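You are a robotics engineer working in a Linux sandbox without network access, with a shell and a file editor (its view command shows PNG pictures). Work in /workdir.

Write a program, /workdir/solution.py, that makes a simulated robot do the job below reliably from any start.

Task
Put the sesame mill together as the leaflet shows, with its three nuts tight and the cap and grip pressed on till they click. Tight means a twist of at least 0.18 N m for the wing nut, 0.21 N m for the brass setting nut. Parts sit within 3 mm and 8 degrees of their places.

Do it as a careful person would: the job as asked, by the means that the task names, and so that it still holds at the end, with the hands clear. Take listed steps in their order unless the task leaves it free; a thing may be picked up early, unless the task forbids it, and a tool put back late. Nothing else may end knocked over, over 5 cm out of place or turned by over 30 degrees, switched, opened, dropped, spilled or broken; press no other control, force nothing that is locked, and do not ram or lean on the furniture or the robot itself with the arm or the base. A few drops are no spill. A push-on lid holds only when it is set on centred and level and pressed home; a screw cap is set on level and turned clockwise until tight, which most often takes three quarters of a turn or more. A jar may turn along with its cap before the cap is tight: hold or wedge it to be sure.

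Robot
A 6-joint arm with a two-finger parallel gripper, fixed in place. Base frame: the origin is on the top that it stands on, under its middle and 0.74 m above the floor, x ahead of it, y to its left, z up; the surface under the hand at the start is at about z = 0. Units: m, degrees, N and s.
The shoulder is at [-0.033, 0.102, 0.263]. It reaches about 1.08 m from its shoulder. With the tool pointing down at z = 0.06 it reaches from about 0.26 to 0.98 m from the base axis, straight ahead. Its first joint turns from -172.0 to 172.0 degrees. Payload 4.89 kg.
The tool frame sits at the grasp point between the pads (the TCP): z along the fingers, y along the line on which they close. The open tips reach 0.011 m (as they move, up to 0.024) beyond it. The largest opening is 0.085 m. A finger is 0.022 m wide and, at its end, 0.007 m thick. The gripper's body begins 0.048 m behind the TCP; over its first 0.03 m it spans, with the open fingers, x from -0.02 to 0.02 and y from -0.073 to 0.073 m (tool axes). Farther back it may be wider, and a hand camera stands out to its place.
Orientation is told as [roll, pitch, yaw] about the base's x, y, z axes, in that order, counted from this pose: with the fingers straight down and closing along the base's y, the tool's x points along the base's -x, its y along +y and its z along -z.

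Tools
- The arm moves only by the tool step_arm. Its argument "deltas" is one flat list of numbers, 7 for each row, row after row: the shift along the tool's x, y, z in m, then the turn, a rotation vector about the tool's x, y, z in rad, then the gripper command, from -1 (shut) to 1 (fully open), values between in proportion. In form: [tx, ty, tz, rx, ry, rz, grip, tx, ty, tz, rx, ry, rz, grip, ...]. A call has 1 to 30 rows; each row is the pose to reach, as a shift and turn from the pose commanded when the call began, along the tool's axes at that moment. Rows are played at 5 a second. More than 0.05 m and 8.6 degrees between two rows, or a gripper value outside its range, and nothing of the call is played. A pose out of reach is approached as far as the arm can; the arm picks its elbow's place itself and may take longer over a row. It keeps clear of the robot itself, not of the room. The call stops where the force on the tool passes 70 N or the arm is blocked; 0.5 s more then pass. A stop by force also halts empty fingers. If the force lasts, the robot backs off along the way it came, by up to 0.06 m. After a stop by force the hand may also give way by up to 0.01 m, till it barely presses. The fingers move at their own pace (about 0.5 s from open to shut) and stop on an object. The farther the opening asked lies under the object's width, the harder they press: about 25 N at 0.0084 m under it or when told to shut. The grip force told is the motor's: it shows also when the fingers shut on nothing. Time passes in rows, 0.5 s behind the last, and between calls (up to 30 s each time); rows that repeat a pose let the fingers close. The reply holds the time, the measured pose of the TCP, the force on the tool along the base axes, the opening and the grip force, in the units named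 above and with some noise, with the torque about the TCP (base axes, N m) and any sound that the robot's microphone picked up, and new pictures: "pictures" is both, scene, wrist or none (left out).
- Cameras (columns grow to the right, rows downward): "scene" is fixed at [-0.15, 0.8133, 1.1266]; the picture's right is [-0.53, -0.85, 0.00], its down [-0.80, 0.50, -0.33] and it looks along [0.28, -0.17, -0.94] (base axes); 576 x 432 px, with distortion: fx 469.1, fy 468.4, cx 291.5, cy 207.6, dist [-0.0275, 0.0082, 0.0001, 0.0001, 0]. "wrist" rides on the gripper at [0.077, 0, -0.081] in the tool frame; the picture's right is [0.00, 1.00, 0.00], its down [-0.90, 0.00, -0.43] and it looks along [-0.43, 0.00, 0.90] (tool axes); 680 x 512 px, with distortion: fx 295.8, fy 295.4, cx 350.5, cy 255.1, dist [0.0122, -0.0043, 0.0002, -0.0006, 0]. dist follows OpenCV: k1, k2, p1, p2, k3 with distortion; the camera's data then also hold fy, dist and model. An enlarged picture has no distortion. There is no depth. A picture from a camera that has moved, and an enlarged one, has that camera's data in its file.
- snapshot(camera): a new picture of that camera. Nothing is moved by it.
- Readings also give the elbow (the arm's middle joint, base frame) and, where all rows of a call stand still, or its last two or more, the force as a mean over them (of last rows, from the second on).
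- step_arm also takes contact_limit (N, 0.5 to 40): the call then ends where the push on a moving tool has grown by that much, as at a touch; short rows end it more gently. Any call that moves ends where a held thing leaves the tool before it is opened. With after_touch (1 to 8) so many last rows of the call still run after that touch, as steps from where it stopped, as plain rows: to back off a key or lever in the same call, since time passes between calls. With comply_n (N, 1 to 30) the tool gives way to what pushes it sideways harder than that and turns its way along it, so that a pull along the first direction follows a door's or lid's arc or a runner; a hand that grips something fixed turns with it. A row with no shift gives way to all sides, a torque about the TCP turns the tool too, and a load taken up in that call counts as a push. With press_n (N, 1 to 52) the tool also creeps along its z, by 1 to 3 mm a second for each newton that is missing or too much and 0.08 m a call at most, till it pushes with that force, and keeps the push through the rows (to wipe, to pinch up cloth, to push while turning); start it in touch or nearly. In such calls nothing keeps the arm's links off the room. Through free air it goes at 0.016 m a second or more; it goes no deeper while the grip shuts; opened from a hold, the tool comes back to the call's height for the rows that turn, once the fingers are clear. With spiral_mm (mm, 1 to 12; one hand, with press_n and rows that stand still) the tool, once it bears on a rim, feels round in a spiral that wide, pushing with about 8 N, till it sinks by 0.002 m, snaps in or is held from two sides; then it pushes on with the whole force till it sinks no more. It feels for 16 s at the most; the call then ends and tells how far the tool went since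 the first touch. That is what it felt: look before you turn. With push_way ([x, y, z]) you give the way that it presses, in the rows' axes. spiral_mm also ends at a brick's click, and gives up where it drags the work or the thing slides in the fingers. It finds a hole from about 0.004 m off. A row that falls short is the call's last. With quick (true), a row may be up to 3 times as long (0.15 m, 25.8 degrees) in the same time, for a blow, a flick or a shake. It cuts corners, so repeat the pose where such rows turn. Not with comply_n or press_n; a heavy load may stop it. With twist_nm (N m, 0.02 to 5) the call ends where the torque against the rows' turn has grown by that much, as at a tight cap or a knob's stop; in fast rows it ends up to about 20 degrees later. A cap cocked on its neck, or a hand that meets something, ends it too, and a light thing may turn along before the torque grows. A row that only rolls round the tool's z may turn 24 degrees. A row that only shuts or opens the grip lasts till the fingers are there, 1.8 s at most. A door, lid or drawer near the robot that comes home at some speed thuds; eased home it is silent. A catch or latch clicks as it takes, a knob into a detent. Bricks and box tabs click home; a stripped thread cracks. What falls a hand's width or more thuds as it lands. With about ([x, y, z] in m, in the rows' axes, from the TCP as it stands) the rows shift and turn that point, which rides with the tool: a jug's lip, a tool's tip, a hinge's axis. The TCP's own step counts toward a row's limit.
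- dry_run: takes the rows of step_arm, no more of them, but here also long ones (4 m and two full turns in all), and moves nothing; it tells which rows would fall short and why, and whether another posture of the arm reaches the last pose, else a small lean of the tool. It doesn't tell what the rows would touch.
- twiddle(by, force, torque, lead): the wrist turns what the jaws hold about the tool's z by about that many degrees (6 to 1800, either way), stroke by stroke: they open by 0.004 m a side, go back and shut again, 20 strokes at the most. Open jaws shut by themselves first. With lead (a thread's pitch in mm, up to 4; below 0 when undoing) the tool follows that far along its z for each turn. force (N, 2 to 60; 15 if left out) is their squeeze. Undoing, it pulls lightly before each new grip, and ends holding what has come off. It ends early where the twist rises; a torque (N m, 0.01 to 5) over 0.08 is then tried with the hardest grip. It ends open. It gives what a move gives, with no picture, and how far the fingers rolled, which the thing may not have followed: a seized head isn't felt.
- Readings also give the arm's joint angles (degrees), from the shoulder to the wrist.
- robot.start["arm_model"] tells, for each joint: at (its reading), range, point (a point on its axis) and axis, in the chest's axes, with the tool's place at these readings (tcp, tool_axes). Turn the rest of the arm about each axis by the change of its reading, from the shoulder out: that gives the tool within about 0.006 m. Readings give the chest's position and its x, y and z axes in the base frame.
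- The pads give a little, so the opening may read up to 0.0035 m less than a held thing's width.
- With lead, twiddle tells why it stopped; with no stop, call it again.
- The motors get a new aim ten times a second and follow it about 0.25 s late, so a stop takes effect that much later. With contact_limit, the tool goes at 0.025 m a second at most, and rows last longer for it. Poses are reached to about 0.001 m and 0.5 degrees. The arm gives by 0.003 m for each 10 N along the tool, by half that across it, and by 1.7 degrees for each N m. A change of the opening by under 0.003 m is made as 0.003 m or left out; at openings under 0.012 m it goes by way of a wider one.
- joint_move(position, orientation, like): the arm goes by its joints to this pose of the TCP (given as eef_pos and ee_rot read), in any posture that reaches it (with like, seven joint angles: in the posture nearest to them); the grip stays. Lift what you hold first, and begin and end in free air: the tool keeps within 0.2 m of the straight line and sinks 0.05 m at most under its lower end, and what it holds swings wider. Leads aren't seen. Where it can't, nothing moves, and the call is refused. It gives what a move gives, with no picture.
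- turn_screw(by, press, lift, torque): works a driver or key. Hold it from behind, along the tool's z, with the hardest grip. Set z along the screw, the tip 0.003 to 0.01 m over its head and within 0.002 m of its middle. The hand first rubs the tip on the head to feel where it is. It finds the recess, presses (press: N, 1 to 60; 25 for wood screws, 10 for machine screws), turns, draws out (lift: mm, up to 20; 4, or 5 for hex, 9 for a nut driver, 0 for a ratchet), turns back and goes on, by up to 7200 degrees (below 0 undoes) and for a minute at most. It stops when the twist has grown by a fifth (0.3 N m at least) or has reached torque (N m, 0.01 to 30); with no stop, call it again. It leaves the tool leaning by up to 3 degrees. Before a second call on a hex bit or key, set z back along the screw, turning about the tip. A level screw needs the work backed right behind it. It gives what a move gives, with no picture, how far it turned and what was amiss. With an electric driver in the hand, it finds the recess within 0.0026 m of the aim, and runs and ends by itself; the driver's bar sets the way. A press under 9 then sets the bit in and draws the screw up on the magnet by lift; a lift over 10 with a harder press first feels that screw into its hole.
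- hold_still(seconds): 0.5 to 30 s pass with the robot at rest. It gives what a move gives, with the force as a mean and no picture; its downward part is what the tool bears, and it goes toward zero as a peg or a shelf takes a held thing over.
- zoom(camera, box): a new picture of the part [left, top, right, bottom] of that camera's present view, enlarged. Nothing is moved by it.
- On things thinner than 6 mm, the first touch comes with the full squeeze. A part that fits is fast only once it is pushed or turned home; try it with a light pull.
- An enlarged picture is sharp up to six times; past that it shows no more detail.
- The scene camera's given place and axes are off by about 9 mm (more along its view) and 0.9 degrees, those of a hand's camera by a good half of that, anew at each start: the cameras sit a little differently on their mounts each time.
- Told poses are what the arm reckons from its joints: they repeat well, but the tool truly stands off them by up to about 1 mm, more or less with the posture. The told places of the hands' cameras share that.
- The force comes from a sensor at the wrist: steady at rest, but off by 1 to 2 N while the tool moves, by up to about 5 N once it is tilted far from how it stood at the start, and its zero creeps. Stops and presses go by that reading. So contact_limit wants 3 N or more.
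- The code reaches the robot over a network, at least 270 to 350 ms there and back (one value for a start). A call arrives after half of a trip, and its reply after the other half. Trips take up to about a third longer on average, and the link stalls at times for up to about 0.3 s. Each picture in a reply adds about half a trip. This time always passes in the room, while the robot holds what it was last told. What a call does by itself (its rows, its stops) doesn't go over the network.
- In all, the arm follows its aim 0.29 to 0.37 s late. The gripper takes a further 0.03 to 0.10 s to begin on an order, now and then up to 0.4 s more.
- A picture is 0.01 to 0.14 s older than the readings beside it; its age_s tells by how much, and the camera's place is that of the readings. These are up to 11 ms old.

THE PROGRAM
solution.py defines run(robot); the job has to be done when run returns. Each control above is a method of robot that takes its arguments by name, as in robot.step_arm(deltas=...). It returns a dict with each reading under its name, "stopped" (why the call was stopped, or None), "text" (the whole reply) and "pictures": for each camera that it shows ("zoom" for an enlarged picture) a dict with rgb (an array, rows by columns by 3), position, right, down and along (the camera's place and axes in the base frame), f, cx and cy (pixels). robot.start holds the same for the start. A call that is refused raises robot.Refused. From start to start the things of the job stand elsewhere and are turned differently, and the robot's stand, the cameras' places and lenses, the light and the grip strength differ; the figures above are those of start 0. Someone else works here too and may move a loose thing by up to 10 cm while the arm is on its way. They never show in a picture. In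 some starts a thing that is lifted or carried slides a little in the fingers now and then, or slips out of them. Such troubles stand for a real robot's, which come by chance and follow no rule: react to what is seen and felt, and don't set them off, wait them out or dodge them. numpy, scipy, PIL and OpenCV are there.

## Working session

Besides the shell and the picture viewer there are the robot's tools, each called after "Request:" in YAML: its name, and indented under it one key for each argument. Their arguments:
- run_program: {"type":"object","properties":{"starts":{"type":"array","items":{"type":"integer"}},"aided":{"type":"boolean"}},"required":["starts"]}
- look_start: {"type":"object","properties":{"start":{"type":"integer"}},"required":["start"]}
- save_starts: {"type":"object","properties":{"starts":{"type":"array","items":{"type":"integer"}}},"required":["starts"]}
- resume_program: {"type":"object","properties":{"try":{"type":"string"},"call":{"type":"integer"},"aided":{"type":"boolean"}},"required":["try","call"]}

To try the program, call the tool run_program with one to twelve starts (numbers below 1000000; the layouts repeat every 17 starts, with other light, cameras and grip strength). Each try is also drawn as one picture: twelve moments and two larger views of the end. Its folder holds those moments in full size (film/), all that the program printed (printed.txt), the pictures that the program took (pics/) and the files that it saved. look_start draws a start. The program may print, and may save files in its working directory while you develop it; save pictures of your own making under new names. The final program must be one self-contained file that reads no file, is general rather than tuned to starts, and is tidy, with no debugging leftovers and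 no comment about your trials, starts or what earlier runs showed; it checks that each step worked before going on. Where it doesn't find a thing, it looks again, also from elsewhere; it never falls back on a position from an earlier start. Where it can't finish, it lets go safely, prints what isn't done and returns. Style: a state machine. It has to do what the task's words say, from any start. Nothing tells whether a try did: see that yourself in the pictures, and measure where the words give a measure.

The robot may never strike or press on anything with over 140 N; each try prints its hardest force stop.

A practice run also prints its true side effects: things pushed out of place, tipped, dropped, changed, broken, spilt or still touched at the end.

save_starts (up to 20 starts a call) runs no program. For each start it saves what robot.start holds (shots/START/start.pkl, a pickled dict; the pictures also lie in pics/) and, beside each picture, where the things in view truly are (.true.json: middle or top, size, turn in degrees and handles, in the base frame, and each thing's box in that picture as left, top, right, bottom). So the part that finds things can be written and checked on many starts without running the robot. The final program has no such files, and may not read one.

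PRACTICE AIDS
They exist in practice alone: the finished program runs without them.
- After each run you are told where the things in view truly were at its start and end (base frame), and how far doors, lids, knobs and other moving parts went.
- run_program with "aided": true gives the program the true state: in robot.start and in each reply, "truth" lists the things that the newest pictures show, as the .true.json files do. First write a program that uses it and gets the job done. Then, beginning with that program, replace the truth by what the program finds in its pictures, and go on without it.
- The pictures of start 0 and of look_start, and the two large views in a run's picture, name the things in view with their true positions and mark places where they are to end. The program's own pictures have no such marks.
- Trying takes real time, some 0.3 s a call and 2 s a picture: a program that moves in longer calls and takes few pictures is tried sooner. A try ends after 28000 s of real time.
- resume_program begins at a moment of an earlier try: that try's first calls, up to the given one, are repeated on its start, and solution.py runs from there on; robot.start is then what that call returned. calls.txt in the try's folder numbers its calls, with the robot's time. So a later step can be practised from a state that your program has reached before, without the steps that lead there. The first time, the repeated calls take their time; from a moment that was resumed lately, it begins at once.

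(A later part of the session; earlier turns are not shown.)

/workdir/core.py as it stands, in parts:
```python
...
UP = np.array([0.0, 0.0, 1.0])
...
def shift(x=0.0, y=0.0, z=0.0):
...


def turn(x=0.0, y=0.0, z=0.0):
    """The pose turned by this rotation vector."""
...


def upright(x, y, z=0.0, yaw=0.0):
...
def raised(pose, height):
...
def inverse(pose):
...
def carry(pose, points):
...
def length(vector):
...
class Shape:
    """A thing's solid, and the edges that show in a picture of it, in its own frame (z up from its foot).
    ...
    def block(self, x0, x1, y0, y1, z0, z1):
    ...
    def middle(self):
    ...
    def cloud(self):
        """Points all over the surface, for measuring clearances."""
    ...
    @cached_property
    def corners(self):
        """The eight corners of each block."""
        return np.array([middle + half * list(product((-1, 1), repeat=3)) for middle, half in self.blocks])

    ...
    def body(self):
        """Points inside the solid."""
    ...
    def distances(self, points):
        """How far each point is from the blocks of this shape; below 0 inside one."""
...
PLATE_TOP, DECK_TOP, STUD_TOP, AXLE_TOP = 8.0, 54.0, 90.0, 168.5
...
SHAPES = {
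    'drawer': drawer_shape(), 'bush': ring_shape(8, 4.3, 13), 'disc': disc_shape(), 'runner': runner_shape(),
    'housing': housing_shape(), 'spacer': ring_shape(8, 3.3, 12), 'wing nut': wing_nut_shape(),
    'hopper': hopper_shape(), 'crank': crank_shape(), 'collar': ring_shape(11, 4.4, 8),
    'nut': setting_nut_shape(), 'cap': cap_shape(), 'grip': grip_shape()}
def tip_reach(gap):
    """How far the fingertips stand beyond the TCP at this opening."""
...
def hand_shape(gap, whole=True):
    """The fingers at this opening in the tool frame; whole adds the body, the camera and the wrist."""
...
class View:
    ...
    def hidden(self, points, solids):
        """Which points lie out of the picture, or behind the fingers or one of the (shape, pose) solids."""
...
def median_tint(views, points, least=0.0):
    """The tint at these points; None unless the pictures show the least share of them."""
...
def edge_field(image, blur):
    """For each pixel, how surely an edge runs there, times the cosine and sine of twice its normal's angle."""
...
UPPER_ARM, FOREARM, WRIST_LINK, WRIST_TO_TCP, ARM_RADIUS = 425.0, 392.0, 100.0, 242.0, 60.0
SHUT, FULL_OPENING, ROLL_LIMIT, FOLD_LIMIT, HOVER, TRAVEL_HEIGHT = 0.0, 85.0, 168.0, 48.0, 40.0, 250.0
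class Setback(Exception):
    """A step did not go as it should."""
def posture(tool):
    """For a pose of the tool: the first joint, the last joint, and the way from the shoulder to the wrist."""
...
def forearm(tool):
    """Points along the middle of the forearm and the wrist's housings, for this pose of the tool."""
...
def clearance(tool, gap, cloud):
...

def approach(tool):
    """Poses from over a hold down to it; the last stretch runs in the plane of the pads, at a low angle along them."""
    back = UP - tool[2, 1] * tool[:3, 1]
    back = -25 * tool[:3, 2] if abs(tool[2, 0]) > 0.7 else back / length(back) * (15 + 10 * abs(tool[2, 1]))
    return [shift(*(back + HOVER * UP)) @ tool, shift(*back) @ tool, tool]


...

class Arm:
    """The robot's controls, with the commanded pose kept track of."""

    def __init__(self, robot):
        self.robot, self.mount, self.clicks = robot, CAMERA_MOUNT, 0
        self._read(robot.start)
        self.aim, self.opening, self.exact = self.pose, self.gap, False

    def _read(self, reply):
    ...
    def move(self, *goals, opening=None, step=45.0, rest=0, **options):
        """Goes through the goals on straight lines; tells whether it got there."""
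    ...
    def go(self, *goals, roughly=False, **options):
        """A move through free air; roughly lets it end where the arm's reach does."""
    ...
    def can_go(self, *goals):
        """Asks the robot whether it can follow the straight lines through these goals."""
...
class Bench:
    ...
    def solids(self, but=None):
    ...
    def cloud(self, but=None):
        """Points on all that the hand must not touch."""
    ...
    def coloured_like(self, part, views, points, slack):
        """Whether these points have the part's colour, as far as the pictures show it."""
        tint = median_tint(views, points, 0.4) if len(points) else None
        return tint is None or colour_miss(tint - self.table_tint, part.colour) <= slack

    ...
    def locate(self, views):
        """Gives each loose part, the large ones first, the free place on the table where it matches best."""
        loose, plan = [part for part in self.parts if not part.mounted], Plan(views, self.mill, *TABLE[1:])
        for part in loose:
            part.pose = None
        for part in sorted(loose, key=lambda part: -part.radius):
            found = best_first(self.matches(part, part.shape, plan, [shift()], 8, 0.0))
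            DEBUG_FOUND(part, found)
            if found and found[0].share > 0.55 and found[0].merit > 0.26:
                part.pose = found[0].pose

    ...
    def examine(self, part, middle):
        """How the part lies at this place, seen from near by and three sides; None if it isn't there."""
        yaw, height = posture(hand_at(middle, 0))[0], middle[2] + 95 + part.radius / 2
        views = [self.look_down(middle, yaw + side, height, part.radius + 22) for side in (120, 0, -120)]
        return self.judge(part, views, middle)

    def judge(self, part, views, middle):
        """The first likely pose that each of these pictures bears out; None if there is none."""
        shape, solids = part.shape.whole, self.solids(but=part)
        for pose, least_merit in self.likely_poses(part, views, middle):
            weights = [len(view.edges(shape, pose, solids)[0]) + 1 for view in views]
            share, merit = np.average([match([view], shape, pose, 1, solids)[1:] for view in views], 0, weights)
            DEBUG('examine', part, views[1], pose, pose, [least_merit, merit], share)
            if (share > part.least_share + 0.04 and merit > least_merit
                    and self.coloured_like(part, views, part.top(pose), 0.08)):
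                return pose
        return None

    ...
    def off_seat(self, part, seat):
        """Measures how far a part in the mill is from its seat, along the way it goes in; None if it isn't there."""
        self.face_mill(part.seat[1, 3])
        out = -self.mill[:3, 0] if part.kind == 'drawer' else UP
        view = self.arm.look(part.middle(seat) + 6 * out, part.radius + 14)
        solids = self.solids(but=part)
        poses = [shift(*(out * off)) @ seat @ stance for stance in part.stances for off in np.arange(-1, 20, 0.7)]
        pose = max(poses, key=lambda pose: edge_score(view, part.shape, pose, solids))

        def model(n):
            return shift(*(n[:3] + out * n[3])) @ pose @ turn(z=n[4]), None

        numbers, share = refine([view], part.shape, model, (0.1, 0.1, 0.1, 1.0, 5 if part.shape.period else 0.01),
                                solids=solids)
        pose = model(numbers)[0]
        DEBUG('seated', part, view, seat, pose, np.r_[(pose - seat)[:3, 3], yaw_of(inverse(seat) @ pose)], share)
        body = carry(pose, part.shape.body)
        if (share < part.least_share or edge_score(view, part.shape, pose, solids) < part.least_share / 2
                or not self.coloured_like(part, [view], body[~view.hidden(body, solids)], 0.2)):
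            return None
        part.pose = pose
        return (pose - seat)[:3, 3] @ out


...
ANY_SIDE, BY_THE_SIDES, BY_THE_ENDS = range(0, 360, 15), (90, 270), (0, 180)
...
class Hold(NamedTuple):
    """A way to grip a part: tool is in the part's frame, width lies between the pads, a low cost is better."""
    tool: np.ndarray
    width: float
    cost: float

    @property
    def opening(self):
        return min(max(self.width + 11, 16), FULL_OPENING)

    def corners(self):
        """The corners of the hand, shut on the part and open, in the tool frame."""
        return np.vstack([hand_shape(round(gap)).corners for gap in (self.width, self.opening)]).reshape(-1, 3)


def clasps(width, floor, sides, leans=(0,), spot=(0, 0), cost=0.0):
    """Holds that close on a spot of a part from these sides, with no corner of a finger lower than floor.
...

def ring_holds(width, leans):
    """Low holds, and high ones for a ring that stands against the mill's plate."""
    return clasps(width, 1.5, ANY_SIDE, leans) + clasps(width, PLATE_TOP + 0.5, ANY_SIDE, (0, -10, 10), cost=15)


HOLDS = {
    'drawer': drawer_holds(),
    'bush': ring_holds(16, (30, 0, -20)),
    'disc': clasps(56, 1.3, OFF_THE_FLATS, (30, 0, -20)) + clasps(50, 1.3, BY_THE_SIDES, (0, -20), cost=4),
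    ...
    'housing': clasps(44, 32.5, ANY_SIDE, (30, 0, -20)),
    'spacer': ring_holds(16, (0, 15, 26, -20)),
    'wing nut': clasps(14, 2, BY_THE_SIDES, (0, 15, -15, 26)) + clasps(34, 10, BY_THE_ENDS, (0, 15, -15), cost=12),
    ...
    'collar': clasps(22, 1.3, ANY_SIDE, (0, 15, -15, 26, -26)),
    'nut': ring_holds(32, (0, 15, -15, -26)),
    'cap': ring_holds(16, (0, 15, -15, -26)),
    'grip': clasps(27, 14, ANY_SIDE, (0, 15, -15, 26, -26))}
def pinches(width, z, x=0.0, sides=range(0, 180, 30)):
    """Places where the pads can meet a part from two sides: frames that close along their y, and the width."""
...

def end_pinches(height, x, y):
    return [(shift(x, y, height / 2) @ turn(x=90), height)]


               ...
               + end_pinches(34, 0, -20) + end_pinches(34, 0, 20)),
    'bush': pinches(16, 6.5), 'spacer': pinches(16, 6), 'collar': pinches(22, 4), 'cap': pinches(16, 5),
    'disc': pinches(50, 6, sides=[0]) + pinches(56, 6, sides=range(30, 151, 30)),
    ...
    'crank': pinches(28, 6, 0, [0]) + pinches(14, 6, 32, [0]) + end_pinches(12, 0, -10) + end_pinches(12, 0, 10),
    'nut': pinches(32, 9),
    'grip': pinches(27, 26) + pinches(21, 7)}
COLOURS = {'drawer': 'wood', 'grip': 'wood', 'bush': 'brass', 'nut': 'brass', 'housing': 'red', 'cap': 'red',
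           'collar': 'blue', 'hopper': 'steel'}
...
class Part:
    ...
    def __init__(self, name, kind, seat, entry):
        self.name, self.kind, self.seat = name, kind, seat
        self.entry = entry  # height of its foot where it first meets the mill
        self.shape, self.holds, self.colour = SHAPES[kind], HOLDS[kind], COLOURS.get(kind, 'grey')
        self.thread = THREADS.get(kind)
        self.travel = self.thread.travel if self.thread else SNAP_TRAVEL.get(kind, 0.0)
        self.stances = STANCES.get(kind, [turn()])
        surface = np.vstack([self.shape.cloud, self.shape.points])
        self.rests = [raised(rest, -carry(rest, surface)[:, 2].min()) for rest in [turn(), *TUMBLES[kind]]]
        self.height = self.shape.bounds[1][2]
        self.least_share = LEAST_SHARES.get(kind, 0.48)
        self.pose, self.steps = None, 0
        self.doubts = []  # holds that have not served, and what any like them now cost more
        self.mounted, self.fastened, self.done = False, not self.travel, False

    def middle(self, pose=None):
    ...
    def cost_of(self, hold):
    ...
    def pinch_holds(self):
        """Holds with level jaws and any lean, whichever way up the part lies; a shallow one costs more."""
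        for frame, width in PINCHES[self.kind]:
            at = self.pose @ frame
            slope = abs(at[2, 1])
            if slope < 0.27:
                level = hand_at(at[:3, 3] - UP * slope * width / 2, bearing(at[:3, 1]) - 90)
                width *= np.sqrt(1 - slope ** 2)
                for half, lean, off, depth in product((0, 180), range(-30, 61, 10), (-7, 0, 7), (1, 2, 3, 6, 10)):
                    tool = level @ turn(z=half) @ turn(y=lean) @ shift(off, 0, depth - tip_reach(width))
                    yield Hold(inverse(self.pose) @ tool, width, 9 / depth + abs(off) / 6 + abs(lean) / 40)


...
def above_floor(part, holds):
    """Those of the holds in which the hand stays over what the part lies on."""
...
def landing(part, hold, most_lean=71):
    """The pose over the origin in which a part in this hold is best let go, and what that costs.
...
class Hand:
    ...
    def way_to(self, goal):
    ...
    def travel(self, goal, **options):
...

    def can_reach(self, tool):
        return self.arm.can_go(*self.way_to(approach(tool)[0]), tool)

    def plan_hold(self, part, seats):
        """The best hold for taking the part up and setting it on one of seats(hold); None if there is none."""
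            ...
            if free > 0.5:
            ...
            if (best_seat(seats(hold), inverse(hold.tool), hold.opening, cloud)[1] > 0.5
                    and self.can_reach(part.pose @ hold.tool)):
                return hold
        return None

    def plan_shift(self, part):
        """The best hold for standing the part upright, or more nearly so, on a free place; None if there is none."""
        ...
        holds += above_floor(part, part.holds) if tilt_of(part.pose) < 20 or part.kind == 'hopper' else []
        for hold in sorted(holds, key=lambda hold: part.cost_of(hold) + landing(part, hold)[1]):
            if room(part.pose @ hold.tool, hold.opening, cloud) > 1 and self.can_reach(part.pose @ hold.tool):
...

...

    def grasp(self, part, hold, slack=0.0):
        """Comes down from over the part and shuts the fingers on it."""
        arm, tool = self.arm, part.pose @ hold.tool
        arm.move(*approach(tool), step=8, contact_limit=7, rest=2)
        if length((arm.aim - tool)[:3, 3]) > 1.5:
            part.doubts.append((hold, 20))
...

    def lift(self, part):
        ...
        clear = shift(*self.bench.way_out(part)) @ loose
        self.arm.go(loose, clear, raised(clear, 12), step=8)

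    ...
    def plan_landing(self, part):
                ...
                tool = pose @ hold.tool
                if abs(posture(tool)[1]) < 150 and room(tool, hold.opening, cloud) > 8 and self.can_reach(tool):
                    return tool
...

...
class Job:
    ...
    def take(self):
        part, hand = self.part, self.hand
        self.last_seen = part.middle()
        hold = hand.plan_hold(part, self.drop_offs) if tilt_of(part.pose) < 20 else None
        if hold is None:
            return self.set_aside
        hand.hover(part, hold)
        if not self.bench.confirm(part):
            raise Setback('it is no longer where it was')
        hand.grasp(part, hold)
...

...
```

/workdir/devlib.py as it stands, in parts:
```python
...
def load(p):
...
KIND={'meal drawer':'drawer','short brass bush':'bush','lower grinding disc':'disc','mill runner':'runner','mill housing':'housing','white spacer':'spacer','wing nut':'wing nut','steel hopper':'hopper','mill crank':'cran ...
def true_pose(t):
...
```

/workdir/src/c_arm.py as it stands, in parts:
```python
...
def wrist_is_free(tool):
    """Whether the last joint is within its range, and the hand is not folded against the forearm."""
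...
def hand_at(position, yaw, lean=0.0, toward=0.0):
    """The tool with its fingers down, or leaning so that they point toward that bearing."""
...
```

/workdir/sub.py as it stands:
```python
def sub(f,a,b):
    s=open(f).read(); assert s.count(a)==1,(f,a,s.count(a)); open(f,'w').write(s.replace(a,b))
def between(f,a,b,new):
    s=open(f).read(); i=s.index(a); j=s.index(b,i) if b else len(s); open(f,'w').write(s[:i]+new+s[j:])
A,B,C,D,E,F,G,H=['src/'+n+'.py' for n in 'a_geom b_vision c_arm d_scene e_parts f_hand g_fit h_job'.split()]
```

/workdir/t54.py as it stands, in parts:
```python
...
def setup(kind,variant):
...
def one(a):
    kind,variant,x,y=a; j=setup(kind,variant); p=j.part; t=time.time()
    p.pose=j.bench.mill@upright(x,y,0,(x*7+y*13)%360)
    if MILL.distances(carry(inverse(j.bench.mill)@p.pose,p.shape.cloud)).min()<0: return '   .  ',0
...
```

```bash
cd /workdir; cat src/b_vision.py
```

```text
# ---------------------------------------------------------------- seeing

CAMERA_MOUNT = shift(76.9, 0, -81.8) @ turn(y=-25.47) @ turn(z=90)
CAMERA_SIZE, CAMERA_CENTRE, CAMERA_FOCAL = np.array([680, 512]), np.array([350.5, 255.1]), 295.8
FINE_REACHES = 1.5, 0.8, 0.5

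# Tints are log(red / green) and log(blue / green), counted from those of the table.
TINTS = {'table': (0, 0), 'wood': (0.065, -0.13), 'brass': (-0.03, -0.42), 'grey': (-0.18, 0.26), 'red': (0.72, 0.19),
         'blue': (-0.5, 0.67), 'orange': (0.4, -0.45), 'copper': (0.34, -0.23), 'green': (-0.7, 0.1)}
# Metals have a second tint: a glint on brass burns out two of the three channels, and steel mirrors the table.
METALS = {'brass': [TINTS['brass'], (-0.17, -0.15)], 'steel': [TINTS['grey'], TINTS['table']]}


def colour_miss(tint, colour):
    """How much farther the tint lies from this colour than from the nearest one."""
    own = METALS[colour] if colour in METALS else [TINTS[colour]]
    return length(tint - own).min() - length(tint - list(TINTS.values())).min()


def camera_pose(picture):
    pose = shift(*np.multiply(picture['position'], 1000))
    axes = np.array([picture['right'], picture['down'], picture['along']], float).T
    pose[:3, :3] = Rotation.from_matrix(axes).as_matrix()
    return pose


class View:
    """A picture from the hand's camera, with the pose of the tool and the opening at that moment."""

    def __init__(self, picture, tool_position, gap, mount):
        self.rgb, self.gap, self.mount = picture['rgb'], gap, mount
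        self.focal, self.centre = picture['f'], np.array([picture['cx'], picture['cy']])
        self.tool = camera_pose(picture) @ inverse(CAMERA_MOUNT)
        self.tool[:3, 3] = tool_position
        self.size = np.array(self.rgb.shape[1::-1])
        self.image = cv2.GaussianBlur(np.log(self.rgb.astype(np.float32) + 20), (0, 0), 0.8)
        self._fields = {}

    @property
    def camera(self):
        return self.tool @ self.mount

    @cached_property
    def clear(self):
        """1 where the picture is not covered by the fingers."""
        clear = np.ones(self.rgb.shape[:2], np.float32)
        signs = np.array(list(product((-1, 1), repeat=3)))
        for middle, half in hand_shape(self.gap, whole=False).blocks:
            corners = self.project(carry(self.tool, middle + signs * (half + 1.5))).clip(-5000, 5000)
            cv2.fillConvexPoly(clear, cv2.convexHull(corners.astype(np.int32)), 0.0)
        return clear

    def project(self, points, mount=None):
        local = carry(inverse(self.tool @ (self.mount if mount is None else mount)), points)
        return local[..., :2] / np.maximum(local[..., 2:], 1.0) * self.focal + self.centre

    def scale(self, point):
        """Pixels to the mm at this point."""
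        return self.focal / max(carry(inverse(self.camera), point)[2], 20.0)

    def frames(self, pixels, border=3):
        return ((pixels > border) & (pixels < self.size - 1 - border)).all(-1)

    def hidden(self, points, solids):
        """Which points lie out of the picture, or behind the fingers or one of the (shape, pose) solids."""
        rays = self.camera[:3, 3] - points
        steps = np.r_[np.arange(1, 12), np.arange(12, 40, 2), np.arange(40, 260, 4)]
        steps = np.minimum(steps[None, :], 0.9 * length(rays)[:, None])
        samples = points[:, None] + (rays / length(rays)[:, None])[:, None] * steps[..., None]
        hidden = ~self.frames(self.project(points))
        for shape, pose in [(hand_shape(self.gap, whole=False), self.tool), *solids]:
            local = carry(inverse(pose), samples)
            low, high = shape.bounds
            near = ((local > low) & (local < high)).all(-1)
            inside = np.zeros_like(near)
            inside[near] = shape.contains(local[near], 0.45)
            hidden |= inside.any(1)
        return hidden

    def edges(self, shape, pose, solids=()):
        """The shape's edge points that show here (own frame), and their unit normals in the picture."""
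        points, tangents = shape.edges(carry(inverse(pose), self.camera[:3, 3]))
        shown = ~self.hidden(carry(pose, points), [(shape, pose), *solids])
        points, tangents = points[shown], tangents[shown]
        along = self.project(carry(pose, points + 0.1 * tangents)) - self.project(carry(pose, points))
        return points, along[:, ::-1] * (-1, 1) / (length(along)[:, None] + 1e-9)

    def field(self, blur):
        blur = round(max(blur, 0.5) * 2) / 2
        if blur not in self._fields:
            self._fields[blur] = edge_field(self.image, blur)
        return self._fields[blur]

    def nearest_edges(self, pixels, normals, reach):
        """For each pixel the best edge within reach along its normal: how far off it is, and its strength."""
        offsets = np.arange(-np.ceil(reach) - 1.5, np.ceil(reach) + 1.6, 0.5)
        along = normals[:, ::-1] * (-1, 1)
        grid = (pixels[:, None, None] + normals[:, None, None] * offsets[None, :, None, None]
                + along[:, None, None] * np.array([-1.5, 0, 1.5])[None, None, :, None])
        grid = grid.reshape(len(pixels), -1, 2).astype(np.float32)
        values = cv2.remap(self.image, grid[..., 0], grid[..., 1], cv2.INTER_CUBIC, borderMode=cv2.BORDER_REPLICATE)
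        values = values.reshape(len(pixels), len(offsets), 3, 3).mean(2)
        slope = length(values[:, 2:] - values[:, :-2])
        before, here, after, offsets = slope[:, :-2], slope[:, 1:-1], slope[:, 2:], offsets[2:-2]
        peaks = np.where((here >= before) & (here > after), here, 0)
        best = np.argmax(np.sqrt(peaks) * np.exp(-0.8 * (offsets / reach) ** 2), 1)
        rows = np.arange(len(pixels))
        a, b, c = before[rows, best], here[rows, best], after[rows, best]
        return offsets[best] + np.clip(0.25 * (a - c) / np.minimum(a - 2 * b + c, -1e-9), -0.5, 0.5), peaks[rows, best]

    def tints(self, points):
        """The tints at these points; not a number where the picture doesn't show them or is burnt out."""
        pixels = self.project(points)
        x, y = np.moveaxis(np.round(pixels).astype(int).clip(0, self.size - 1), -1, 0)
        logs = np.log(self.rgb[y, x] + 8.0)
        shown = self.frames(pixels) & (self.clear[y, x] > 0) & (self.rgb[y, x].max(-1) < 252)
        return np.where(shown[..., None], logs[..., ::2] - logs[..., 1:2], np.nan)


def median_tint(views, points, least=0.0):
    """The tint at these points; None unless the pictures show the least share of them."""
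    tints = np.vstack([view.tints(points) for view in views])
    shown = ~np.isnan(tints[:, 0])
    return np.median(tints[shown], 0) if shown.mean() > least else None


def edge_field(image, blur):
    """For each pixel, how surely an edge runs there, times the cosine and sine of twice its normal's angle."""
    dx = cv2.Sobel(image, cv2.CV_32F, 1, 0, scale=1 / 8)
    dy = cv2.Sobel(image, cv2.CV_32F, 0, 1, scale=1 / 8)
    xx, yy, xy = (np.einsum('ijk,ijk->ij', a, b) for a, b in ((dx, dx), (dy, dy), (dx, dy)))
    field = np.dstack([xx - yy, 2 * xy]) / (xx + yy + 0.05 ** 2)[..., None]
    return cv2.GaussianBlur(field, (0, 0), blur)


def doubled(normals):
    return np.c_[normals[:, 0] ** 2 - normals[:, 1] ** 2, 2 * normals[:, 0] * normals[:, 1]]


def scan(views, shape, pose, reach, turns=(0,), solids=(), axes=None):
    """The pose whose edges match best on a grid of shifts along two axes (level ones if left out) and of turns."""
    axes = np.eye(3)[:2] if axes is None else np.array(axes)
    step = max(reach / 16, 0.4)
    grid = np.arange(-reach, reach + step / 2, step)
    shifts = np.stack(np.meshgrid(grid, grid), -1).reshape(-1, 2) @ axes
    best, best_score = pose, -np.inf
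    for angle in turns:
        turned, total, count = turned_about(pose[:3, 3], 0, 0, angle) @ pose, np.zeros(len(shifts)), 0
        for view in views:
            points, normals = view.edges(shape, turned, solids)
            pixels = view.project(carry(turned, points)[None] + shifts[:, None]).astype(np.float32)
            if len(points):
                field = view.field(0.6 * step * view.scale(pose[:3, 3]))
                found = cv2.remap(field, pixels[..., 0], pixels[..., 1], cv2.INTER_LINEAR)
                total, count = total + np.einsum('ijk,jk->i', found, doubled(normals)), count + len(points)
        if total.max() / max(count, 30) > best_score:
            best, best_score = shift(*shifts[total.argmax()]) @ turned, total.max() / max(count, 30)
    return best


def edge_score(view, shape, pose, solids):
    """How well the shape's edges match the picture in this pose."""
    points, normals = view.edges(shape, pose, solids)
    x, y = np.round(view.project(carry(pose, points))).astype(int).T
    return np.sum(view.field(0.4 * view.scale(pose[:3, 3]))[y, x] * doubled(normals)) / max(len(points), 30)


def refine(views, shape, model, leeway, reaches=FINE_REACHES, solids=()):
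    """Fits a model's numbers to the shape's edges, and tells the share of edge points that then lie on an edge.

    model(numbers) gives the shape's pose and the camera's mount (None: as it is); the numbers start at 0
    and are expected to stay within their leeway.
    """
    numbers, leeway, share = np.zeros(len(leeway)), np.array(leeway, float), 0.0
    for reach in reaches:
        pose, mount = model(numbers)
        pairs, expected = [], 0
        for view in views:
            points, normals = view.edges(shape, pose, solids)
            if len(points):
                pixels, scale = view.project(carry(pose, points), mount), view.scale(pose[:3, 3])
                offsets, strength = view.nearest_edges(pixels, normals, max(reach * scale, 1.5))
                good, spread = strength > 0.025, max(reach * scale / 3, 0.5)
                targets = pixels + normals * offsets[:, None]
                pairs.append((view, points[good], targets[good], normals[good] / spread))
                expected += len(points)
        if sum(len(pair[1]) for pair in pairs) < 12:
            return numbers, 0.0

        def misses(trial):
            pose, mount = model(trial)
            return np.concatenate([((view.project(carry(pose, points), mount) - targets) * normals).sum(1)
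                                   for view, points, targets, normals in pairs])

        def residuals(trial):
            miss = misses(trial)
            return np.r_[np.sign(miss) * np.sqrt(np.log1p(miss ** 2)), trial / leeway]

        numbers = least_squares(residuals, numbers, max_nfev=12, xtol=1e-4, ftol=1e-4).x
        share = np.sum(np.abs(misses(numbers)) < 1.8) / expected
    return numbers, share


def yaw_period(shape, pose):
    """The turn about the vertical after which the shape looks the same in this pose; 0 if it always does."""
    return shape.period if abs(pose[2, 2]) > 0.97 else 360


def fit(views, shape, pose, reach, twist=0, solids=(), rise=0.01, sway=0.01):
    """Where a thing lies near pose, and how well it matches there.

    It is sought within reach and twist, and may stand higher or lower by about rise, and tilt by about sway.
    """
    period = yaw_period(shape, pose)
    pose = scan(views, shape, pose, reach, np.linspace(-twist, twist, twist + 1) if period else (0,), solids)

    def model(n):
        return shift(*n[:3]) @ turned_about(carry(pose, shape.middle), *n[3:]) @ pose, None

    leeway = 3, 3, rise, sway, sway, 10 if period else 0.01
    numbers, share = refine(views, shape, model, leeway, (5, 3.5, 2.3) * (sway > 1) + FINE_REACHES, solids)
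    return model(numbers)[0], share


class Match(NamedTuple):
    """How well a thing in this pose fits some pictures: merit counts the strength of the edges as well."""
    pose: np.ndarray
    share: float
    merit: float


def match(views, shape, pose, reach, solids, **leeway):
    pose, share = fit(views, shape, pose, reach, 4, solids, **leeway)
    return Match(pose, share, share * np.mean([edge_score(view, shape, pose, solids) for view in views]))


def best_first(matches):
    return sorted(matches, key=lambda found: -found.merit)


class Plan:
    """Pictures laid onto level planes, on a grid in the frame of origin, to search for a shape's level edges."""

    def __init__(self, views, origin, x_range, y_range, cell=1.0, margin=0.0):
        self.views, self.origin, self.cell = views, origin, cell
        self.xs, self.ys = (np.arange(low - margin, high + margin, cell) for low, high in (x_range, y_range))
        self.within = np.outer(self.ys == self.ys.clip(*y_range), self.xs == self.xs.clip(*x_range))
        self._layers = {}

    def free_cells(self, solids):
        """The cells within the ranges where none of the (shape, pose) solids stands."""
        covered, size = np.zeros(self.within.shape, np.uint8), round(9 / self.cell)
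        for shape, pose in solids:
            points = carry(inverse(self.origin) @ pose, shape.cloud)
            cells = (points[np.abs(points[:, 2] - 16) < 15, :2] - (self.xs[0], self.ys[0])) / self.cell
            for x, y in np.unique(np.round(cells).astype(int), axis=0):
                cv2.circle(covered, (int(x), int(y)), size // 4, 1, -1)
        covered = cv2.morphologyEx(covered, cv2.MORPH_CLOSE, np.ones((size, size)))
        outlines, _ = cv2.findContours(covered, cv2.RETR_EXTERNAL, cv2.CHAIN_APPROX_SIMPLE)
        return self.within & (cv2.drawContours(covered, outlines, -1, 1, -1) == 0)

    def warp(self, view, image, z):
        lens = np.array([[view.focal, 0, view.centre[0]], [0, view.focal, view.centre[1]], [0, 0, 1]])
        grid = np.array([[self.cell, 0, self.xs[0]], [0, self.cell, self.ys[0]], [0, 0, z], [0, 0, 1]])
        mapping = lens @ (inverse(view.camera) @ self.origin)[:3] @ grid
        return cv2.warpPerspective(image, mapping, (len(self.xs), len(self.ys)),
                                   flags=cv2.INTER_LINEAR | cv2.WARP_INVERSE_MAP)

    def layer(self, z):
        """The edge field at this height, as a mean over the pictures that show each cell."""
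        if z not in self._layers:
            total, count = 0.0, 0.0
            for view in self.views:
                shown = cv2.erode(self.warp(view, view.clear, z), np.ones((5, 5))) > 0.99
                total = total + edge_field(self.warp(view, view.image, z), 0.7) * shown[..., None]
                count = count + shown
            self._layers[z] = total / np.maximum(count, 1)[..., None].astype(np.float32)
        return self._layers[z]

    def matches(self, shape, rest, count, free=None):
        """The poses, rest shifted and turned level, where the shape's edges match best on the free cells."""
        rest = shift(*-carry(rest, shape.middle)[:2]) @ rest
        (points, tangents), period = shape.from_above(rest), yaw_period(shape, rest)
        radius = length(points[:, :2]).max()
        pool = int(np.clip(radius / self.cell / 14, 1, 8))
        cell, heights = self.cell * pool, 2 * np.round(points[:, 2] / 2)
        half, steps = int(radius / cell) + 2, int(np.ceil(np.radians(period) * radius / (1.5 * cell))) or 1
        layers = {z: np.pad(cv2.blur(self.layer(z), (pool | 1, pool | 1))[::pool, ::pool] * (pool | 1) ** 0.6,
                            ((half, half), (half, half), (0, 0))).transpose(2, 0, 1).copy() for z in set(heights)}
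        xs, ys = self.xs[::pool], self.ys[::pool]
        best, best_yaw = np.full((len(ys), len(xs)), -1.0, np.float32), np.zeros((len(ys), len(xs)))
        for yaw in np.arange(steps) * period / steps:
            cells = np.round(carry(turn(z=yaw), points)[:, :2] / cell).astype(int) + half
            score = np.zeros_like(best)
            for (x, y), z, weights in zip(cells, heights, -doubled(carry(turn(z=yaw), tangents)) / len(points)):
                for layer, weight in zip(layers[z], weights):
                    cv2.scaleAdd(layer[y:y + len(ys), x:x + len(xs)], weight, score, score)
            best_yaw[score > best] = yaw
            best = np.maximum(best, score)
        if free is not None:
            best[~free[::pool, ::pool]] = -1
        found = []
        while len(found) < count and best.max() > 0.03:
            y, x = np.unravel_index(best.argmax(), best.shape)
            found.append(self.origin @ upright(xs[x], ys[y], 0, best_yaw[y, x]) @ rest)
            cv2.circle(best, (int(x), int(y)), int(max(10, radius / 3) / cell), -1.0, -1)
        return found
```

```bash
cd /workdir; export OMP_NUM_THREADS=1; cat > t55.py <<'E'
from devlib import *
import glob,json
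seen={}
for f in sorted(glob.glob('shots/*/pics/*.true.json'))+sorted(glob.glob('shots/*/*.true.json')):
    n=int(f.split('/')[1])%17; d=json.load(open(f)); d=d if isinstance(d,list) else d.get('things',d)
    for t in d:
        if t['name'] in KIND: seen.setdefault(n,{})[(t['name'],tuple(np.round(t['centre'],2)))]=t
for n in sorted(seen):
    mill=upright(601,248,0,-45) if n==8 else upright(250,600); out=[]
    for t in seen[n].values():
        k,p=true_pose(t); q=carry(inverse(mill)@p,SHAPES[k].cloud); flat=q*(1,1,0)
        plate=Shape(3).block(-124,64,-60,60,-9,9).distances(flat).min(); deck=Shape(3).block(-49.5,58,-82,82,-9,9).distances(flat).min()
        if min(plate,deck)<25: out.append('%s%s p%.0f d%.0f'%(k,np.round((inverse(mill)@p)[:2,3]).astype(int),plate,deck))
    print(n,len(seen[n]),'; '.join(out))
E
python3 t55.py
```

```text
0 15 hopper[-20 132] p27 d5
1 15 drawer[ -74 -112] p19 d-3
2 15 bush[-108   75] p7 d51
3 16 hopper[ 26 121] p16 d-6; nut[-150  -28] p10 d85
4 15 drawer[  83 -115] p15 d-7; hopper[ 27 122] p17 d-5
5 15 drawer[ 105 -110] p11 d-5; hopper[119  81] p14 d16; grip[-62 -95] p22 d5
6 15 drawer[ -30 -113] p17 d-5; hopper[118  86] p15 d15; nut[-146  -90] p21 d81
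7 16 bush[-139   43] p7 d82
8 15 drawer[  84 -114] p31 d12; hopper[  4 120] p15 d-7; nut[-74 -85] p9 d8
9 15 grip[-113  -89] p16 d51
10 15 drawer[  20 -127] p18 d-4; bush[-63  74] p6 d6; hopper[114  49] p5 d11; nut[-97 -89] p13 d32
11 15 hopper[ 30 136] p31 d9; nut[-75 -76] p0 d10
12 16 hopper[-12 121] p16 d-6
13 15 drawer[  -4 -128] p28 d6; bush[-141   67] p10 d84; nut[-115  -96] p20 d51
14 15 bush[-91  74] p6 d34; hopper[-11 146] p41 d19; nut[-150  -68] p12 d85
15 15 drawer[   3 -109] p23 d1; runner[-158   81] p12 d81; hopper[ 52 147] p42 d20; nut[-109  -91] p15 d44
16 15 drawer[ 129 -104] p21 d2; bush[-62  87] p19 d6; hopper[ 33 150] p45 d23; wing nut[  -7 -124] p47 d25; grip[-67 -79] p6 d4
```

```bash
cd /workdir; export OMP_NUM_THREADS=1; python3 - <<'E'
from sub import *
between(C,"def approach(tool):","class Arm:",'''def approach(tool, endwise=False):
    """Poses from over a hold down to it.

    The last stretch runs in the plane of the pads, at a low angle along the fingers. Endwise it always runs along the
    fingers, and is long enough to get them in under an overhang.
    """
    back = UP - tool[2, 1] * tool[:3, 1]
    back *= (15 + 10 * abs(tool[2, 1])) / length(back)
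    if endwise or abs(tool[2, 0]) > 0.7:
        back = -(50 if endwise else 25) * tool[:3, 2]
    return [shift(*(back + HOVER * UP)) @ tool, shift(*back) @ tool, tool]


def free_space(tool, gap, cloud, away=HOVER * UP):
    """How clear hand and arm stay on a straight stretch away from this pose."""
    near, links = cloud[length(cloud[:, :2] - tool[:2, 3]) < 290], forearm(tool)
    by_the_arm = min(cdist(links, cloud[cloud[:, 2] > 45]).min(), links[:, 2].min() - 45) - ARM_RADIUS
    near = near[hand_shape(round(gap)).distances(carry(inverse(shift(*away / 2) @ tool), near)) < HOVER]
    return min(by_the_arm, *(clearance(shift(*part * away) @ tool, gap, near) for part in np.linspace(0, 1, 8)))


def room(tool, gap, cloud, endwise=False):
    """The free space on the way to a hold and from it; below 0 where the hand can't get there."""
    way = approach(tool, endwise)
    if (clearance(tool, gap, cloud[length(cloud - tool[:3, 3]) < 70]) < 0
            or not all(map(reachable, way)) or abs(posture(tool)[1]) > ROLL_LIMIT - 6):
        return -1.0
    away = (way[1] - tool)[:3, 3] if endwise else HOVER * UP
    return min(free_space(way[1], gap, cloud), free_space(tool, gap, cloud, away))


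''')
sub(E,"""    cost: float

    @property
    def opening""","""    cost: float
    endwise: bool = False

    @property
    def opening""")
sub(E,"""    def corners(self):""","""    def way(self, pose):
        \"\"\"The hand's way down to a part in this pose.\"\"\"
        return approach(pose @ self.tool, self.endwise)

    def corners(self):""")
between(E,"def ring_holds(","HOLDS = {","")
sub(E,"'bush': ring_holds(16, (30, 0, -20)),","'bush': clasps(16, 1.5, ANY_SIDE, (30, 0, -20)),")
sub(E,"'spacer': ring_holds(16, (0, 15, 26, -20)),","'spacer': clasps(16, 1.5, ANY_SIDE, (0, 15, 26, -20)),")
sub(E,"'nut': ring_holds(32, (0, 15, -15, -26)),","'nut': clasps(32, 1.5, ANY_SIDE, (0, 15, -15, -26)) + clasps(32, PLATE_TOP + 0.5, ANY_SIDE, cost=15),")
sub(E,"'cap': ring_holds(16, (0, 15, -15, -26)),","'cap': clasps(16, 1.5, ANY_SIDE, (0, 15, -15, -26)),")
sub(F,"""    def can_reach(self, tool):
        return self.arm.can_go(*self.way_to(approach(tool)[0]), tool)
""","""    def can_reach(self, way):
        return self.arm.can_go(*self.way_to(way[0]), way[-1])
""")
sub(F,"and self.can_reach(part.pose @ hold.tool)):\n                return hold\n        return None\n\n    def plan_shift","and self.can_reach(hold.way(part.pose))):\n                return hold\n        return None\n\n    def plan_shift")
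between(F,"        for hold in sorted(holds, key=lambda hold: part.cost_of(hold) + landing","    def grasp(",'''        holds = [hold._replace(cost=part.cost_of(hold) + landing(part, hold)[1]) for hold in holds]
        holds += [hold._replace(cost=hold.cost + 5, endwise=True) for hold in holds]
        for hold in sorted(holds, key=lambda hold: hold.cost):
            if (room(part.pose @ hold.tool, hold.opening, cloud, hold.endwise) > 1
                    and self.can_reach(hold.way(part.pose))):
                return hold
        return None

    def hover(self, part, hold):
        self.travel(hold.way(part.pose)[0], opening=hold.opening)

''')
sub(F,"""        arm, tool = self.arm, part.pose @ hold.tool
        arm.move(*approach(tool), step=8, contact_limit=7, rest=2)
        if length((arm.aim - tool)[:3, 3]) > 1.5:""","""        arm, way = self.arm, hold.way(part.pose)
        arm.move(*way, step=8, contact_limit=7, rest=2)
        if length((arm.aim - way[-1])[:3, 3]) > 1.5:""")
sub(F,"self.arm.go(loose, clear, raised(clear, 12), step=8)","self.arm.go(loose, clear, approach(clear, True)[1] if self.hold.endwise else raised(clear, 12), step=8)")
sub(F,"room(tool, hold.opening, cloud) > 8 and self.can_reach(tool):","room(tool, hold.opening, cloud) > 8 and self.can_reach(approach(tool)):")
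E
sed -i 's/upright(x,y,0,(x\*7+y\*13)%360)/upright(x,y,0,(x*7+y*13)%360 if p.shape.period else 0)/; s/h=j.hand.plan_shift(p); tag=.s./h=j.hand.plan_shift(p); tag="e" if h and h.endwise else "s"/' t54.py
cat src/[a-h]_*.py > core.py; time python3 t54.py bush 0
```

```text
bush 0 most time 5
         -100    -75    -63    -55    -40    -15     10     40     62     75
  68.5 H07/30  NONE   NONE   NONE   NONE   NONE   NONE   NONE  e07/30 H07/30
  73.5 H07/30 H07/30 e10/50 e08/50 e10/50  NONE   NONE   NONE  s10/10 H07/30
  80.5 H07/30 H07/30 H07/30 H07/30 s10/10  NONE   NONE  e07/30 H07/30 H07/30
  90.5 H07/30 H07/30 H07/30 H07/30 H07/30 s10/10 s10/10 s10/10 H07/30 H07/30
 -68.5 H07/30  NONE   NONE   NONE   NONE   NONE   NONE   NONE  e07/30 H07/30
 -73.5 H07/30 s08/10 e10/50 e10/50 e10/50 e10/50 e10/50 e10/50 s10/10 H07/30
 -80.5 H07/30 H07/30 H07/30 H07/30 s10/10 e10/50 e10/50 e07/30 H07/30 H07/30
 -90.5 H07/30 H07/30 H07/30 H07/30 H07/30 s10/10 s10/10 s10/10 H07/30 H07/30
real	1m22.740s
user	2m40.845s
sys	0m2.522s
```

```bash
cd /workdir; export OMP_NUM_THREADS=1; grep -c endwise src/c_arm.py src/e_parts.py src/f_hand.py; python3 - <<'E'
from sub import *
sub(E,"""def end_pinches(""","""def ring_pinches(width, z):
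    \"\"\"At this height, and higher up for a ring that stands against the mill's plate.\"\"\"
    return pinches(width, z) + pinches(width, PLATE_TOP + 1.7)


def end_pinches(""")
sub(E,"'bush': pinches(16, 6.5), 'spacer': pinches(16, 6), 'collar': pinches(22, 4), 'cap': pinches(16, 5),",
      "'bush': ring_pinches(16, 6.5), 'spacer': ring_pinches(16, 6), 'collar': pinches(22, 4), 'cap': ring_pinches(16, 5),")
sub(E,"'nut': pinches(32, 9),","'nut': ring_pinches(32, 8),")
E
cat src/[a-h]_*.py > core.py; time python3 t54.py bush 0;  python3 t54.py nut 0
```

```text
src/c_arm.py:6
src/e_parts.py:2
src/f_hand.py:3
bush 0 most time 14
         -100    -75    -63    -55    -40    -15     10     40     62     75
  68.5 H07/30 s04/00 s04/00  NONE   NONE   NONE   NONE   NONE  e07/30 H07/30
  73.5 H07/30 H07/30 s05/20 e06/30 e07/40  NONE   NONE   NONE  s09/10 H07/30
  80.5 H07/30 H07/30 H07/30 H07/30 s09/10  NONE   NONE  e07/30 H07/30 H07/30
  90.5 H07/30 H07/30 H07/30 H07/30 H07/30 s09/10 s09/10 s09/10 H07/30 H07/30
 -68.5 H07/30 s04/00 s04/00 e05/50 e05/50 e05/50 e05/50 e05/50 e07/30 H07/30
 -73.5 H07/30 s07/30 s05/20 e06/30 e10/50 e10/50 e10/50 e06/40 s09/10 H07/30
 -80.5 H07/30 H07/30 H07/30 H07/30 s09/10 e07/50 e07/50 e07/30 H07/30 H07/30
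 -90.5 H07/30 H07/30 H07/30 H07/30 H07/30 s09/10 s09/10 s09/10 H07/30 H07/30
nut 0 most time 17
         -100    -75    -63    -55    -40    -15     10     40     62     75
  76.5 H08/26 H08/26 H05/00 s06/20 s07/20  NONE   NONE  e07/30 H10/15 H10/15
  81.5 H10/00 H08/26 H08/26 H08/26 H08/26 e08/30 e08/30 e08/30 H10/15 H10/15
  88.5 H10/15 H10/00 H10/15 H10/15 H10/15 s07/20 s07/20 H10/15 H10/15 H10/15
  98.5 H10/00 H10/00 H10/00 H10/00 H10/15 H10/15 H10/15 H10/15 H10/15 H10/00
 -76.5 H08/26 H08/26 s07/20 s06/20 s07/20 e10/50 e10/50 e10/50 H10/15 H10/15
 -81.5 H10/00 H08/26 H08/26 H08/26 H08/26 e10/50 e10/50 e08/30 H10/15 H10/15
 -88.5 H10/00 H10/00 H10/00 H10/15 H10/15 s07/20 s07/20 H10/15 H10/15 H10/00
 -98.5 H10/00 H10/00 H10/00 H10/15 H08/26 H08/26 H08/26 H10/15 H10/15 H10/00
real	3m16.344s
user	6m17.715s
sys	0m4.659s
```

```bash
cd /workdir; export OMP_NUM_THREADS=1; sed -i 's/back = -(50 if endwise else 25)/back = -(35 if endwise else 25)/' src/c_arm.py; cat src/[a-h]_*.py > core.py; cat > t56.py <<'E'
from t54 import *
j=setup('bush',0); p=j.part; b=j.bench
for y in (68.5,73.5,80.5):
  p.pose=b.mill@upright(-15,y); cloud=b.cloud(but=p)
  for lean in (35,40,45,50):
    best=None
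    for z,off,depth in product((6.5,9.7),(-7,0,3.5,7),(1,2,3,6)):
        for half in (0,180):
            tool=hand_at(carry(p.pose,(0,0,z)),90+half)@turn(y=lean)@shift(off,0,depth-tip_reach(16))
            if tool[1,2]>0: continue
            h=Hold(inverse(p.pose)@tool,16,0,True)
            if not above_floor(p,[h]): continue
            c=clearance(tool,h.opening,cloud)
            if best is None or c>best[0]: best=(c,z,off,depth,tool)
    if best: print(y,lean,np.round(best[:4],1),[int(length(posture(w)[2])) for w in approach(best[4],True)],[wrist_is_free(w) for w in approach(best[4],True)],'room %.1f'%room(best[4],27,cloud,True))
E
python3 t56.py
```

```text
68.5 35 [-5.3  9.7  0.   1. ] [769, 766, 744] [np.True_, np.True_, np.True_] room -1.0
68.5 40 [-3.4  9.7  0.   2. ] [793, 790, 767] [np.True_, np.True_, np.True_] room -1.0
68.5 45 [-0.   9.7  0.   1. ] [817, 815, 790] [np.True_, np.True_, np.True_] room -1.0
68.5 50 [1.8 9.7 0.  1. ] [840, 839, 812] [np.True_, np.True_, np.True_] room -1.0
73.5 35 [-2.4  9.7  0.   1. ] [774, 771, 749] [np.True_, np.True_, np.True_] room -1.0
73.5 40 [0.4 9.7 0.  1. ] [799, 796, 772] [np.True_, np.True_, np.True_] room 0.4
73.5 45 [3.6 9.7 0.  1. ] [822, 820, 795] [np.True_, np.True_, np.True_] room -1.0
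73.5 50 [6.5 9.7 0.  1. ] [845, 844, 817] [np.True_, np.True_, np.True_] room -1.0
80.5 35 [3.3 9.7 0.  1. ] [781, 778, 756] [np.True_, np.True_, np.True_] room 3.3
80.5 40 [6.8 9.7 0.  1. ] [806, 803, 779] [np.True_, np.True_, np.True_] room -1.0
80.5 45 [10.3  9.7  0.   1. ] [829, 827, 802] [np.True_, np.True_, np.True_] room -1.0
80.5 50 [13.5  9.7  0.   1. ] [852, 851, 824] [np.True_, np.True_, np.True_] room -1.0
```

```bash
cd /workdir; export OMP_NUM_THREADS=1; python3 - <<'E'
from sub import *
sub(E,"for half, lean, off, depth in product((0, 180), range(-30, 61, 10), (-7, 0, 7), (1, 2, 3, 6, 10)):",
      "for half, lean, off, depth in product((0, 180), PINCH_LEANS, (-7, 0, 7), (1, 2, 3, 6, 10)):")
sub(E,"""COLOURS = {'drawer'""","""PINCH_LEANS = -30, -20, -10, 0, 10, 20, 30, 35, 40, 45, 50, 60
COLOURS = {'drawer'""")
sub(E,"    'bush': ring_pinches(16, 6.5), 'spacer': ring_pinches(16, 6), 'collar': pinches(22, 4), 'cap': ring_pinches(16, 5),\n",
      "    'bush': ring_pinches(16, 6.5), 'spacer': ring_pinches(16, 6), 'cap': ring_pinches(16, 5),\n    'collar': pinches(22, 4),\n")
sub(D,"""        tint = median_tint(views, points, 0.4) if len(points) else None
""","""        tint = median_tint(views, points[::len(points) // 200 + 1], 0.4, self.solids(but=part))
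""")
sub(D,"""        body = carry(pose, part.shape.body)
        if (share""","""        if (share""")
sub(D,"not self.coloured_like(part, [view], body[~view.hidden(body, solids)], 0.2)):","not self.coloured_like(part, [view], carry(pose, part.shape.body), 0.2)):")
between(B,"def median_tint(","def edge_field(",'''def median_tint(views, points, least=0.0, solids=()):
    """The tint at those points that the solids don't hide; None unless the pictures show the least share of them."""
    tints = np.vstack([view.tints(points[~view.hidden(points, solids)] if solids else points) for view in views])
    shown = ~np.isnan(tints[:, 0])
    return np.median(tints[shown], 0) if shown.sum() > least * len(shown) else None


''')
# measure from near by before a shift
sub(E,"""        self.pose, self.steps = None, 0
""","""        self.pose, self.steps = None, 0
        self.examined = False  # whether the pose was measured from near by
""")
sub(D,"""        for part in loose:
            part.pose = None
""","""        for part in loose:
            part.pose, part.examined = None, False
""")
sub(D,"""        return self.judge(part, views, middle)
""","""        part.examined = True
        return self.judge(part, views, middle)
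""")
sub(H,"""        self.last_seen = part.middle()
        hold = hand.plan_shift(part)
""","""        self.last_seen = part.middle()
        if not part.examined:
            part.pose = self.bench.examine(part, self.last_seen)
            if part.pose is None:
                raise Setback('it is no longer where it was')
        hold = hand.plan_shift(part)
""")
E
grep -n "view.hidden\|median_tint" src/*.py; cat src/[a-h]_*.py > core.py; cat t47.py | head -40; (for k in "wing nut" grip collar; do python3 t54.py "$k" 0; done) 2>&1
```

```text
src/b_vision.py:121:def median_tint(views, points, least=0.0, solids=()):
src/b_vision.py:123:    tints = np.vstack([view.tints(points[~view.hidden(points, solids)] if solids else points) for view in views])
src/d_scene.py:100:        tint = median_tint(views, points[::len(points) // 200 + 1], 0.4, self.solids(but=part))
src/d_scene.py:178:            self.table_tint = median_tint(views, carry(self.mill, table))
"""first survey of saved runs again: must give the same poses"""
from devlib import *
import glob,sys
core.DEBUG=lambda *a:0
last={}
core.DEBUG_FOUND=lambda p,f:last.__setitem__(p.name,f)
for f in sorted(glob.glob('runs/03[48]_start*/plan0*.pkl'))[int(sys.argv[1])::2]:
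    run=f.split('/')[1]; n=int(f[-7:-4]); d=load(f)
    sts=sorted(int(x.split('/')[-1][:-4]) for x in glob.glob('runs/%s/st/*.pkl'%run)); sts=[s for s in sts if s>=n]
    st=pickle.load(open('runs/%s/st/%d.pkl'%(run,sts[0]),'rb'))
    b=Bench(None,leaflet_order()); b.mill=d['mill']; b.leaflet=d['leaflet']; b.table_tint=d['tint']; b.locate(d['views'])
    print(run,[p.name for p,v in zip(b.parts,st['parts']) if (p.pose is None)!=(v['pose'] is None) or p.pose is not None and length((p.pose-v['pose'])[:3,3])>1],
      {k:['%.2f'%m.share for m in last[k][:2]] for k in('hopper','runner','crank')},flush=True)
wing nut 0 most time 8
         -100    -75    -63    -55    -40    -15     10     40     62     75
  68.5 s10/20 e11/40    .    NONE     .      .      .      .      .   e14/30
  73.5 H13/26 H09/00  NONE  s09/20  NONE   NONE   NONE  e14/35 H06/15 H14/15
  80.5 s11/35 H13/26 H09/00 s15/10 s10/20 e13/60  NONE   NONE  H13/26 H06/15
  90.5 H17/00 H14/15 H06/15 H06/15 s13/10 s10/20 s09/20 e14/35 H06/15 H14/15
 -68.5 s10/00  NONE     .   e11/45    .      .      .      .      .   H14/15
 -73.5 H09/00 H06/15  NONE  e09/20  NONE   NONE  e12/50 e11/45 e14/35 s10/20
 -80.5 H17/00 s17/00 H09/00 e11/35 e09/35  NONE  e16/50 e15/45 e16/35 s13/10
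 -90.5 H17/00 H09/00 H14/15 H14/15 H06/15 e14/30  NONE  s14/30 e14/15 H06/15
grip 0 most time 20
         -100    -75    -63    -55    -40    -15     10     40     62     75
  71.5 H21/00 H21/00 H18/15 H18/15 e22/40  NONE   NONE  e18/35 H18/15 H18/15
  76.5 H18/15 H21/00 H18/15 H18/15 e20/30 e18/40 e13/30 e18/30 H18/15 H18/15
  83.5 H18/15 H18/15 H21/00 H18/15 H18/15 e21/35 e21/35 e21/35 H18/15 H18/15
  93.5 H21/00 H21/00 H21/00 H18/15 H18/15 s19/10 s19/10 H18/15 H18/15 H18/15
 -71.5 H21/00 H21/00 H18/15 H18/15 e17/40 e20/50 e20/50 e18/35 H18/15 H18/15
 -76.5 H21/00 H21/00 H21/00 H18/15 e20/30 e18/40 e18/40 e22/40 H18/15 H18/15
 -83.5 H21/00 H21/00 H21/00 H18/15 H18/15 e22/40 e22/40 e21/35 H21/00 H18/15
 -93.5 H21/00 H21/00 H18/15 H18/15 H18/15 s19/20 s19/20 H18/15 H18/15 H18/15
collar 0 most time 3
         -100    -75    -63    -55    -40    -15     10     40     62     75
  71.5 H03/26  NONE   NONE   NONE   NONE   NONE   NONE   NONE  e03/26 H07/00
  76.5 H07/00 H03/26 e03/26 e05/45 e03/26  NONE   NONE   NONE  H03/26 H04/15
  83.5 H07/00 H07/00 H04/15 H03/26 e03/26 e05/35 e05/35 e03/26 H04/15 H04/15
  93.5 H07/00 H07/00 H04/15 H04/15 H04/15 e04/15 e04/15 H04/15 H04/15 H04/15
 -71.5 H03/26  NONE   NONE   NONE   NONE   NONE   NONE   NONE  e03/26 H04/15
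 -76.5 H07/00 H03/26 e05/45 e05/45 e05/45 e05/45 e05/45 e05/45 H03/26 H07/00
 -83.5 H07/00 H07/00 H04/15 H03/26 e03/26 e05/45 e05/45 e03/26 H04/15 H04/15
 -93.5 H07/00 H07/00 H04/15 H04/15 H04/15 e05/30 e05/30 H04/15 H04/15 H04/15
```

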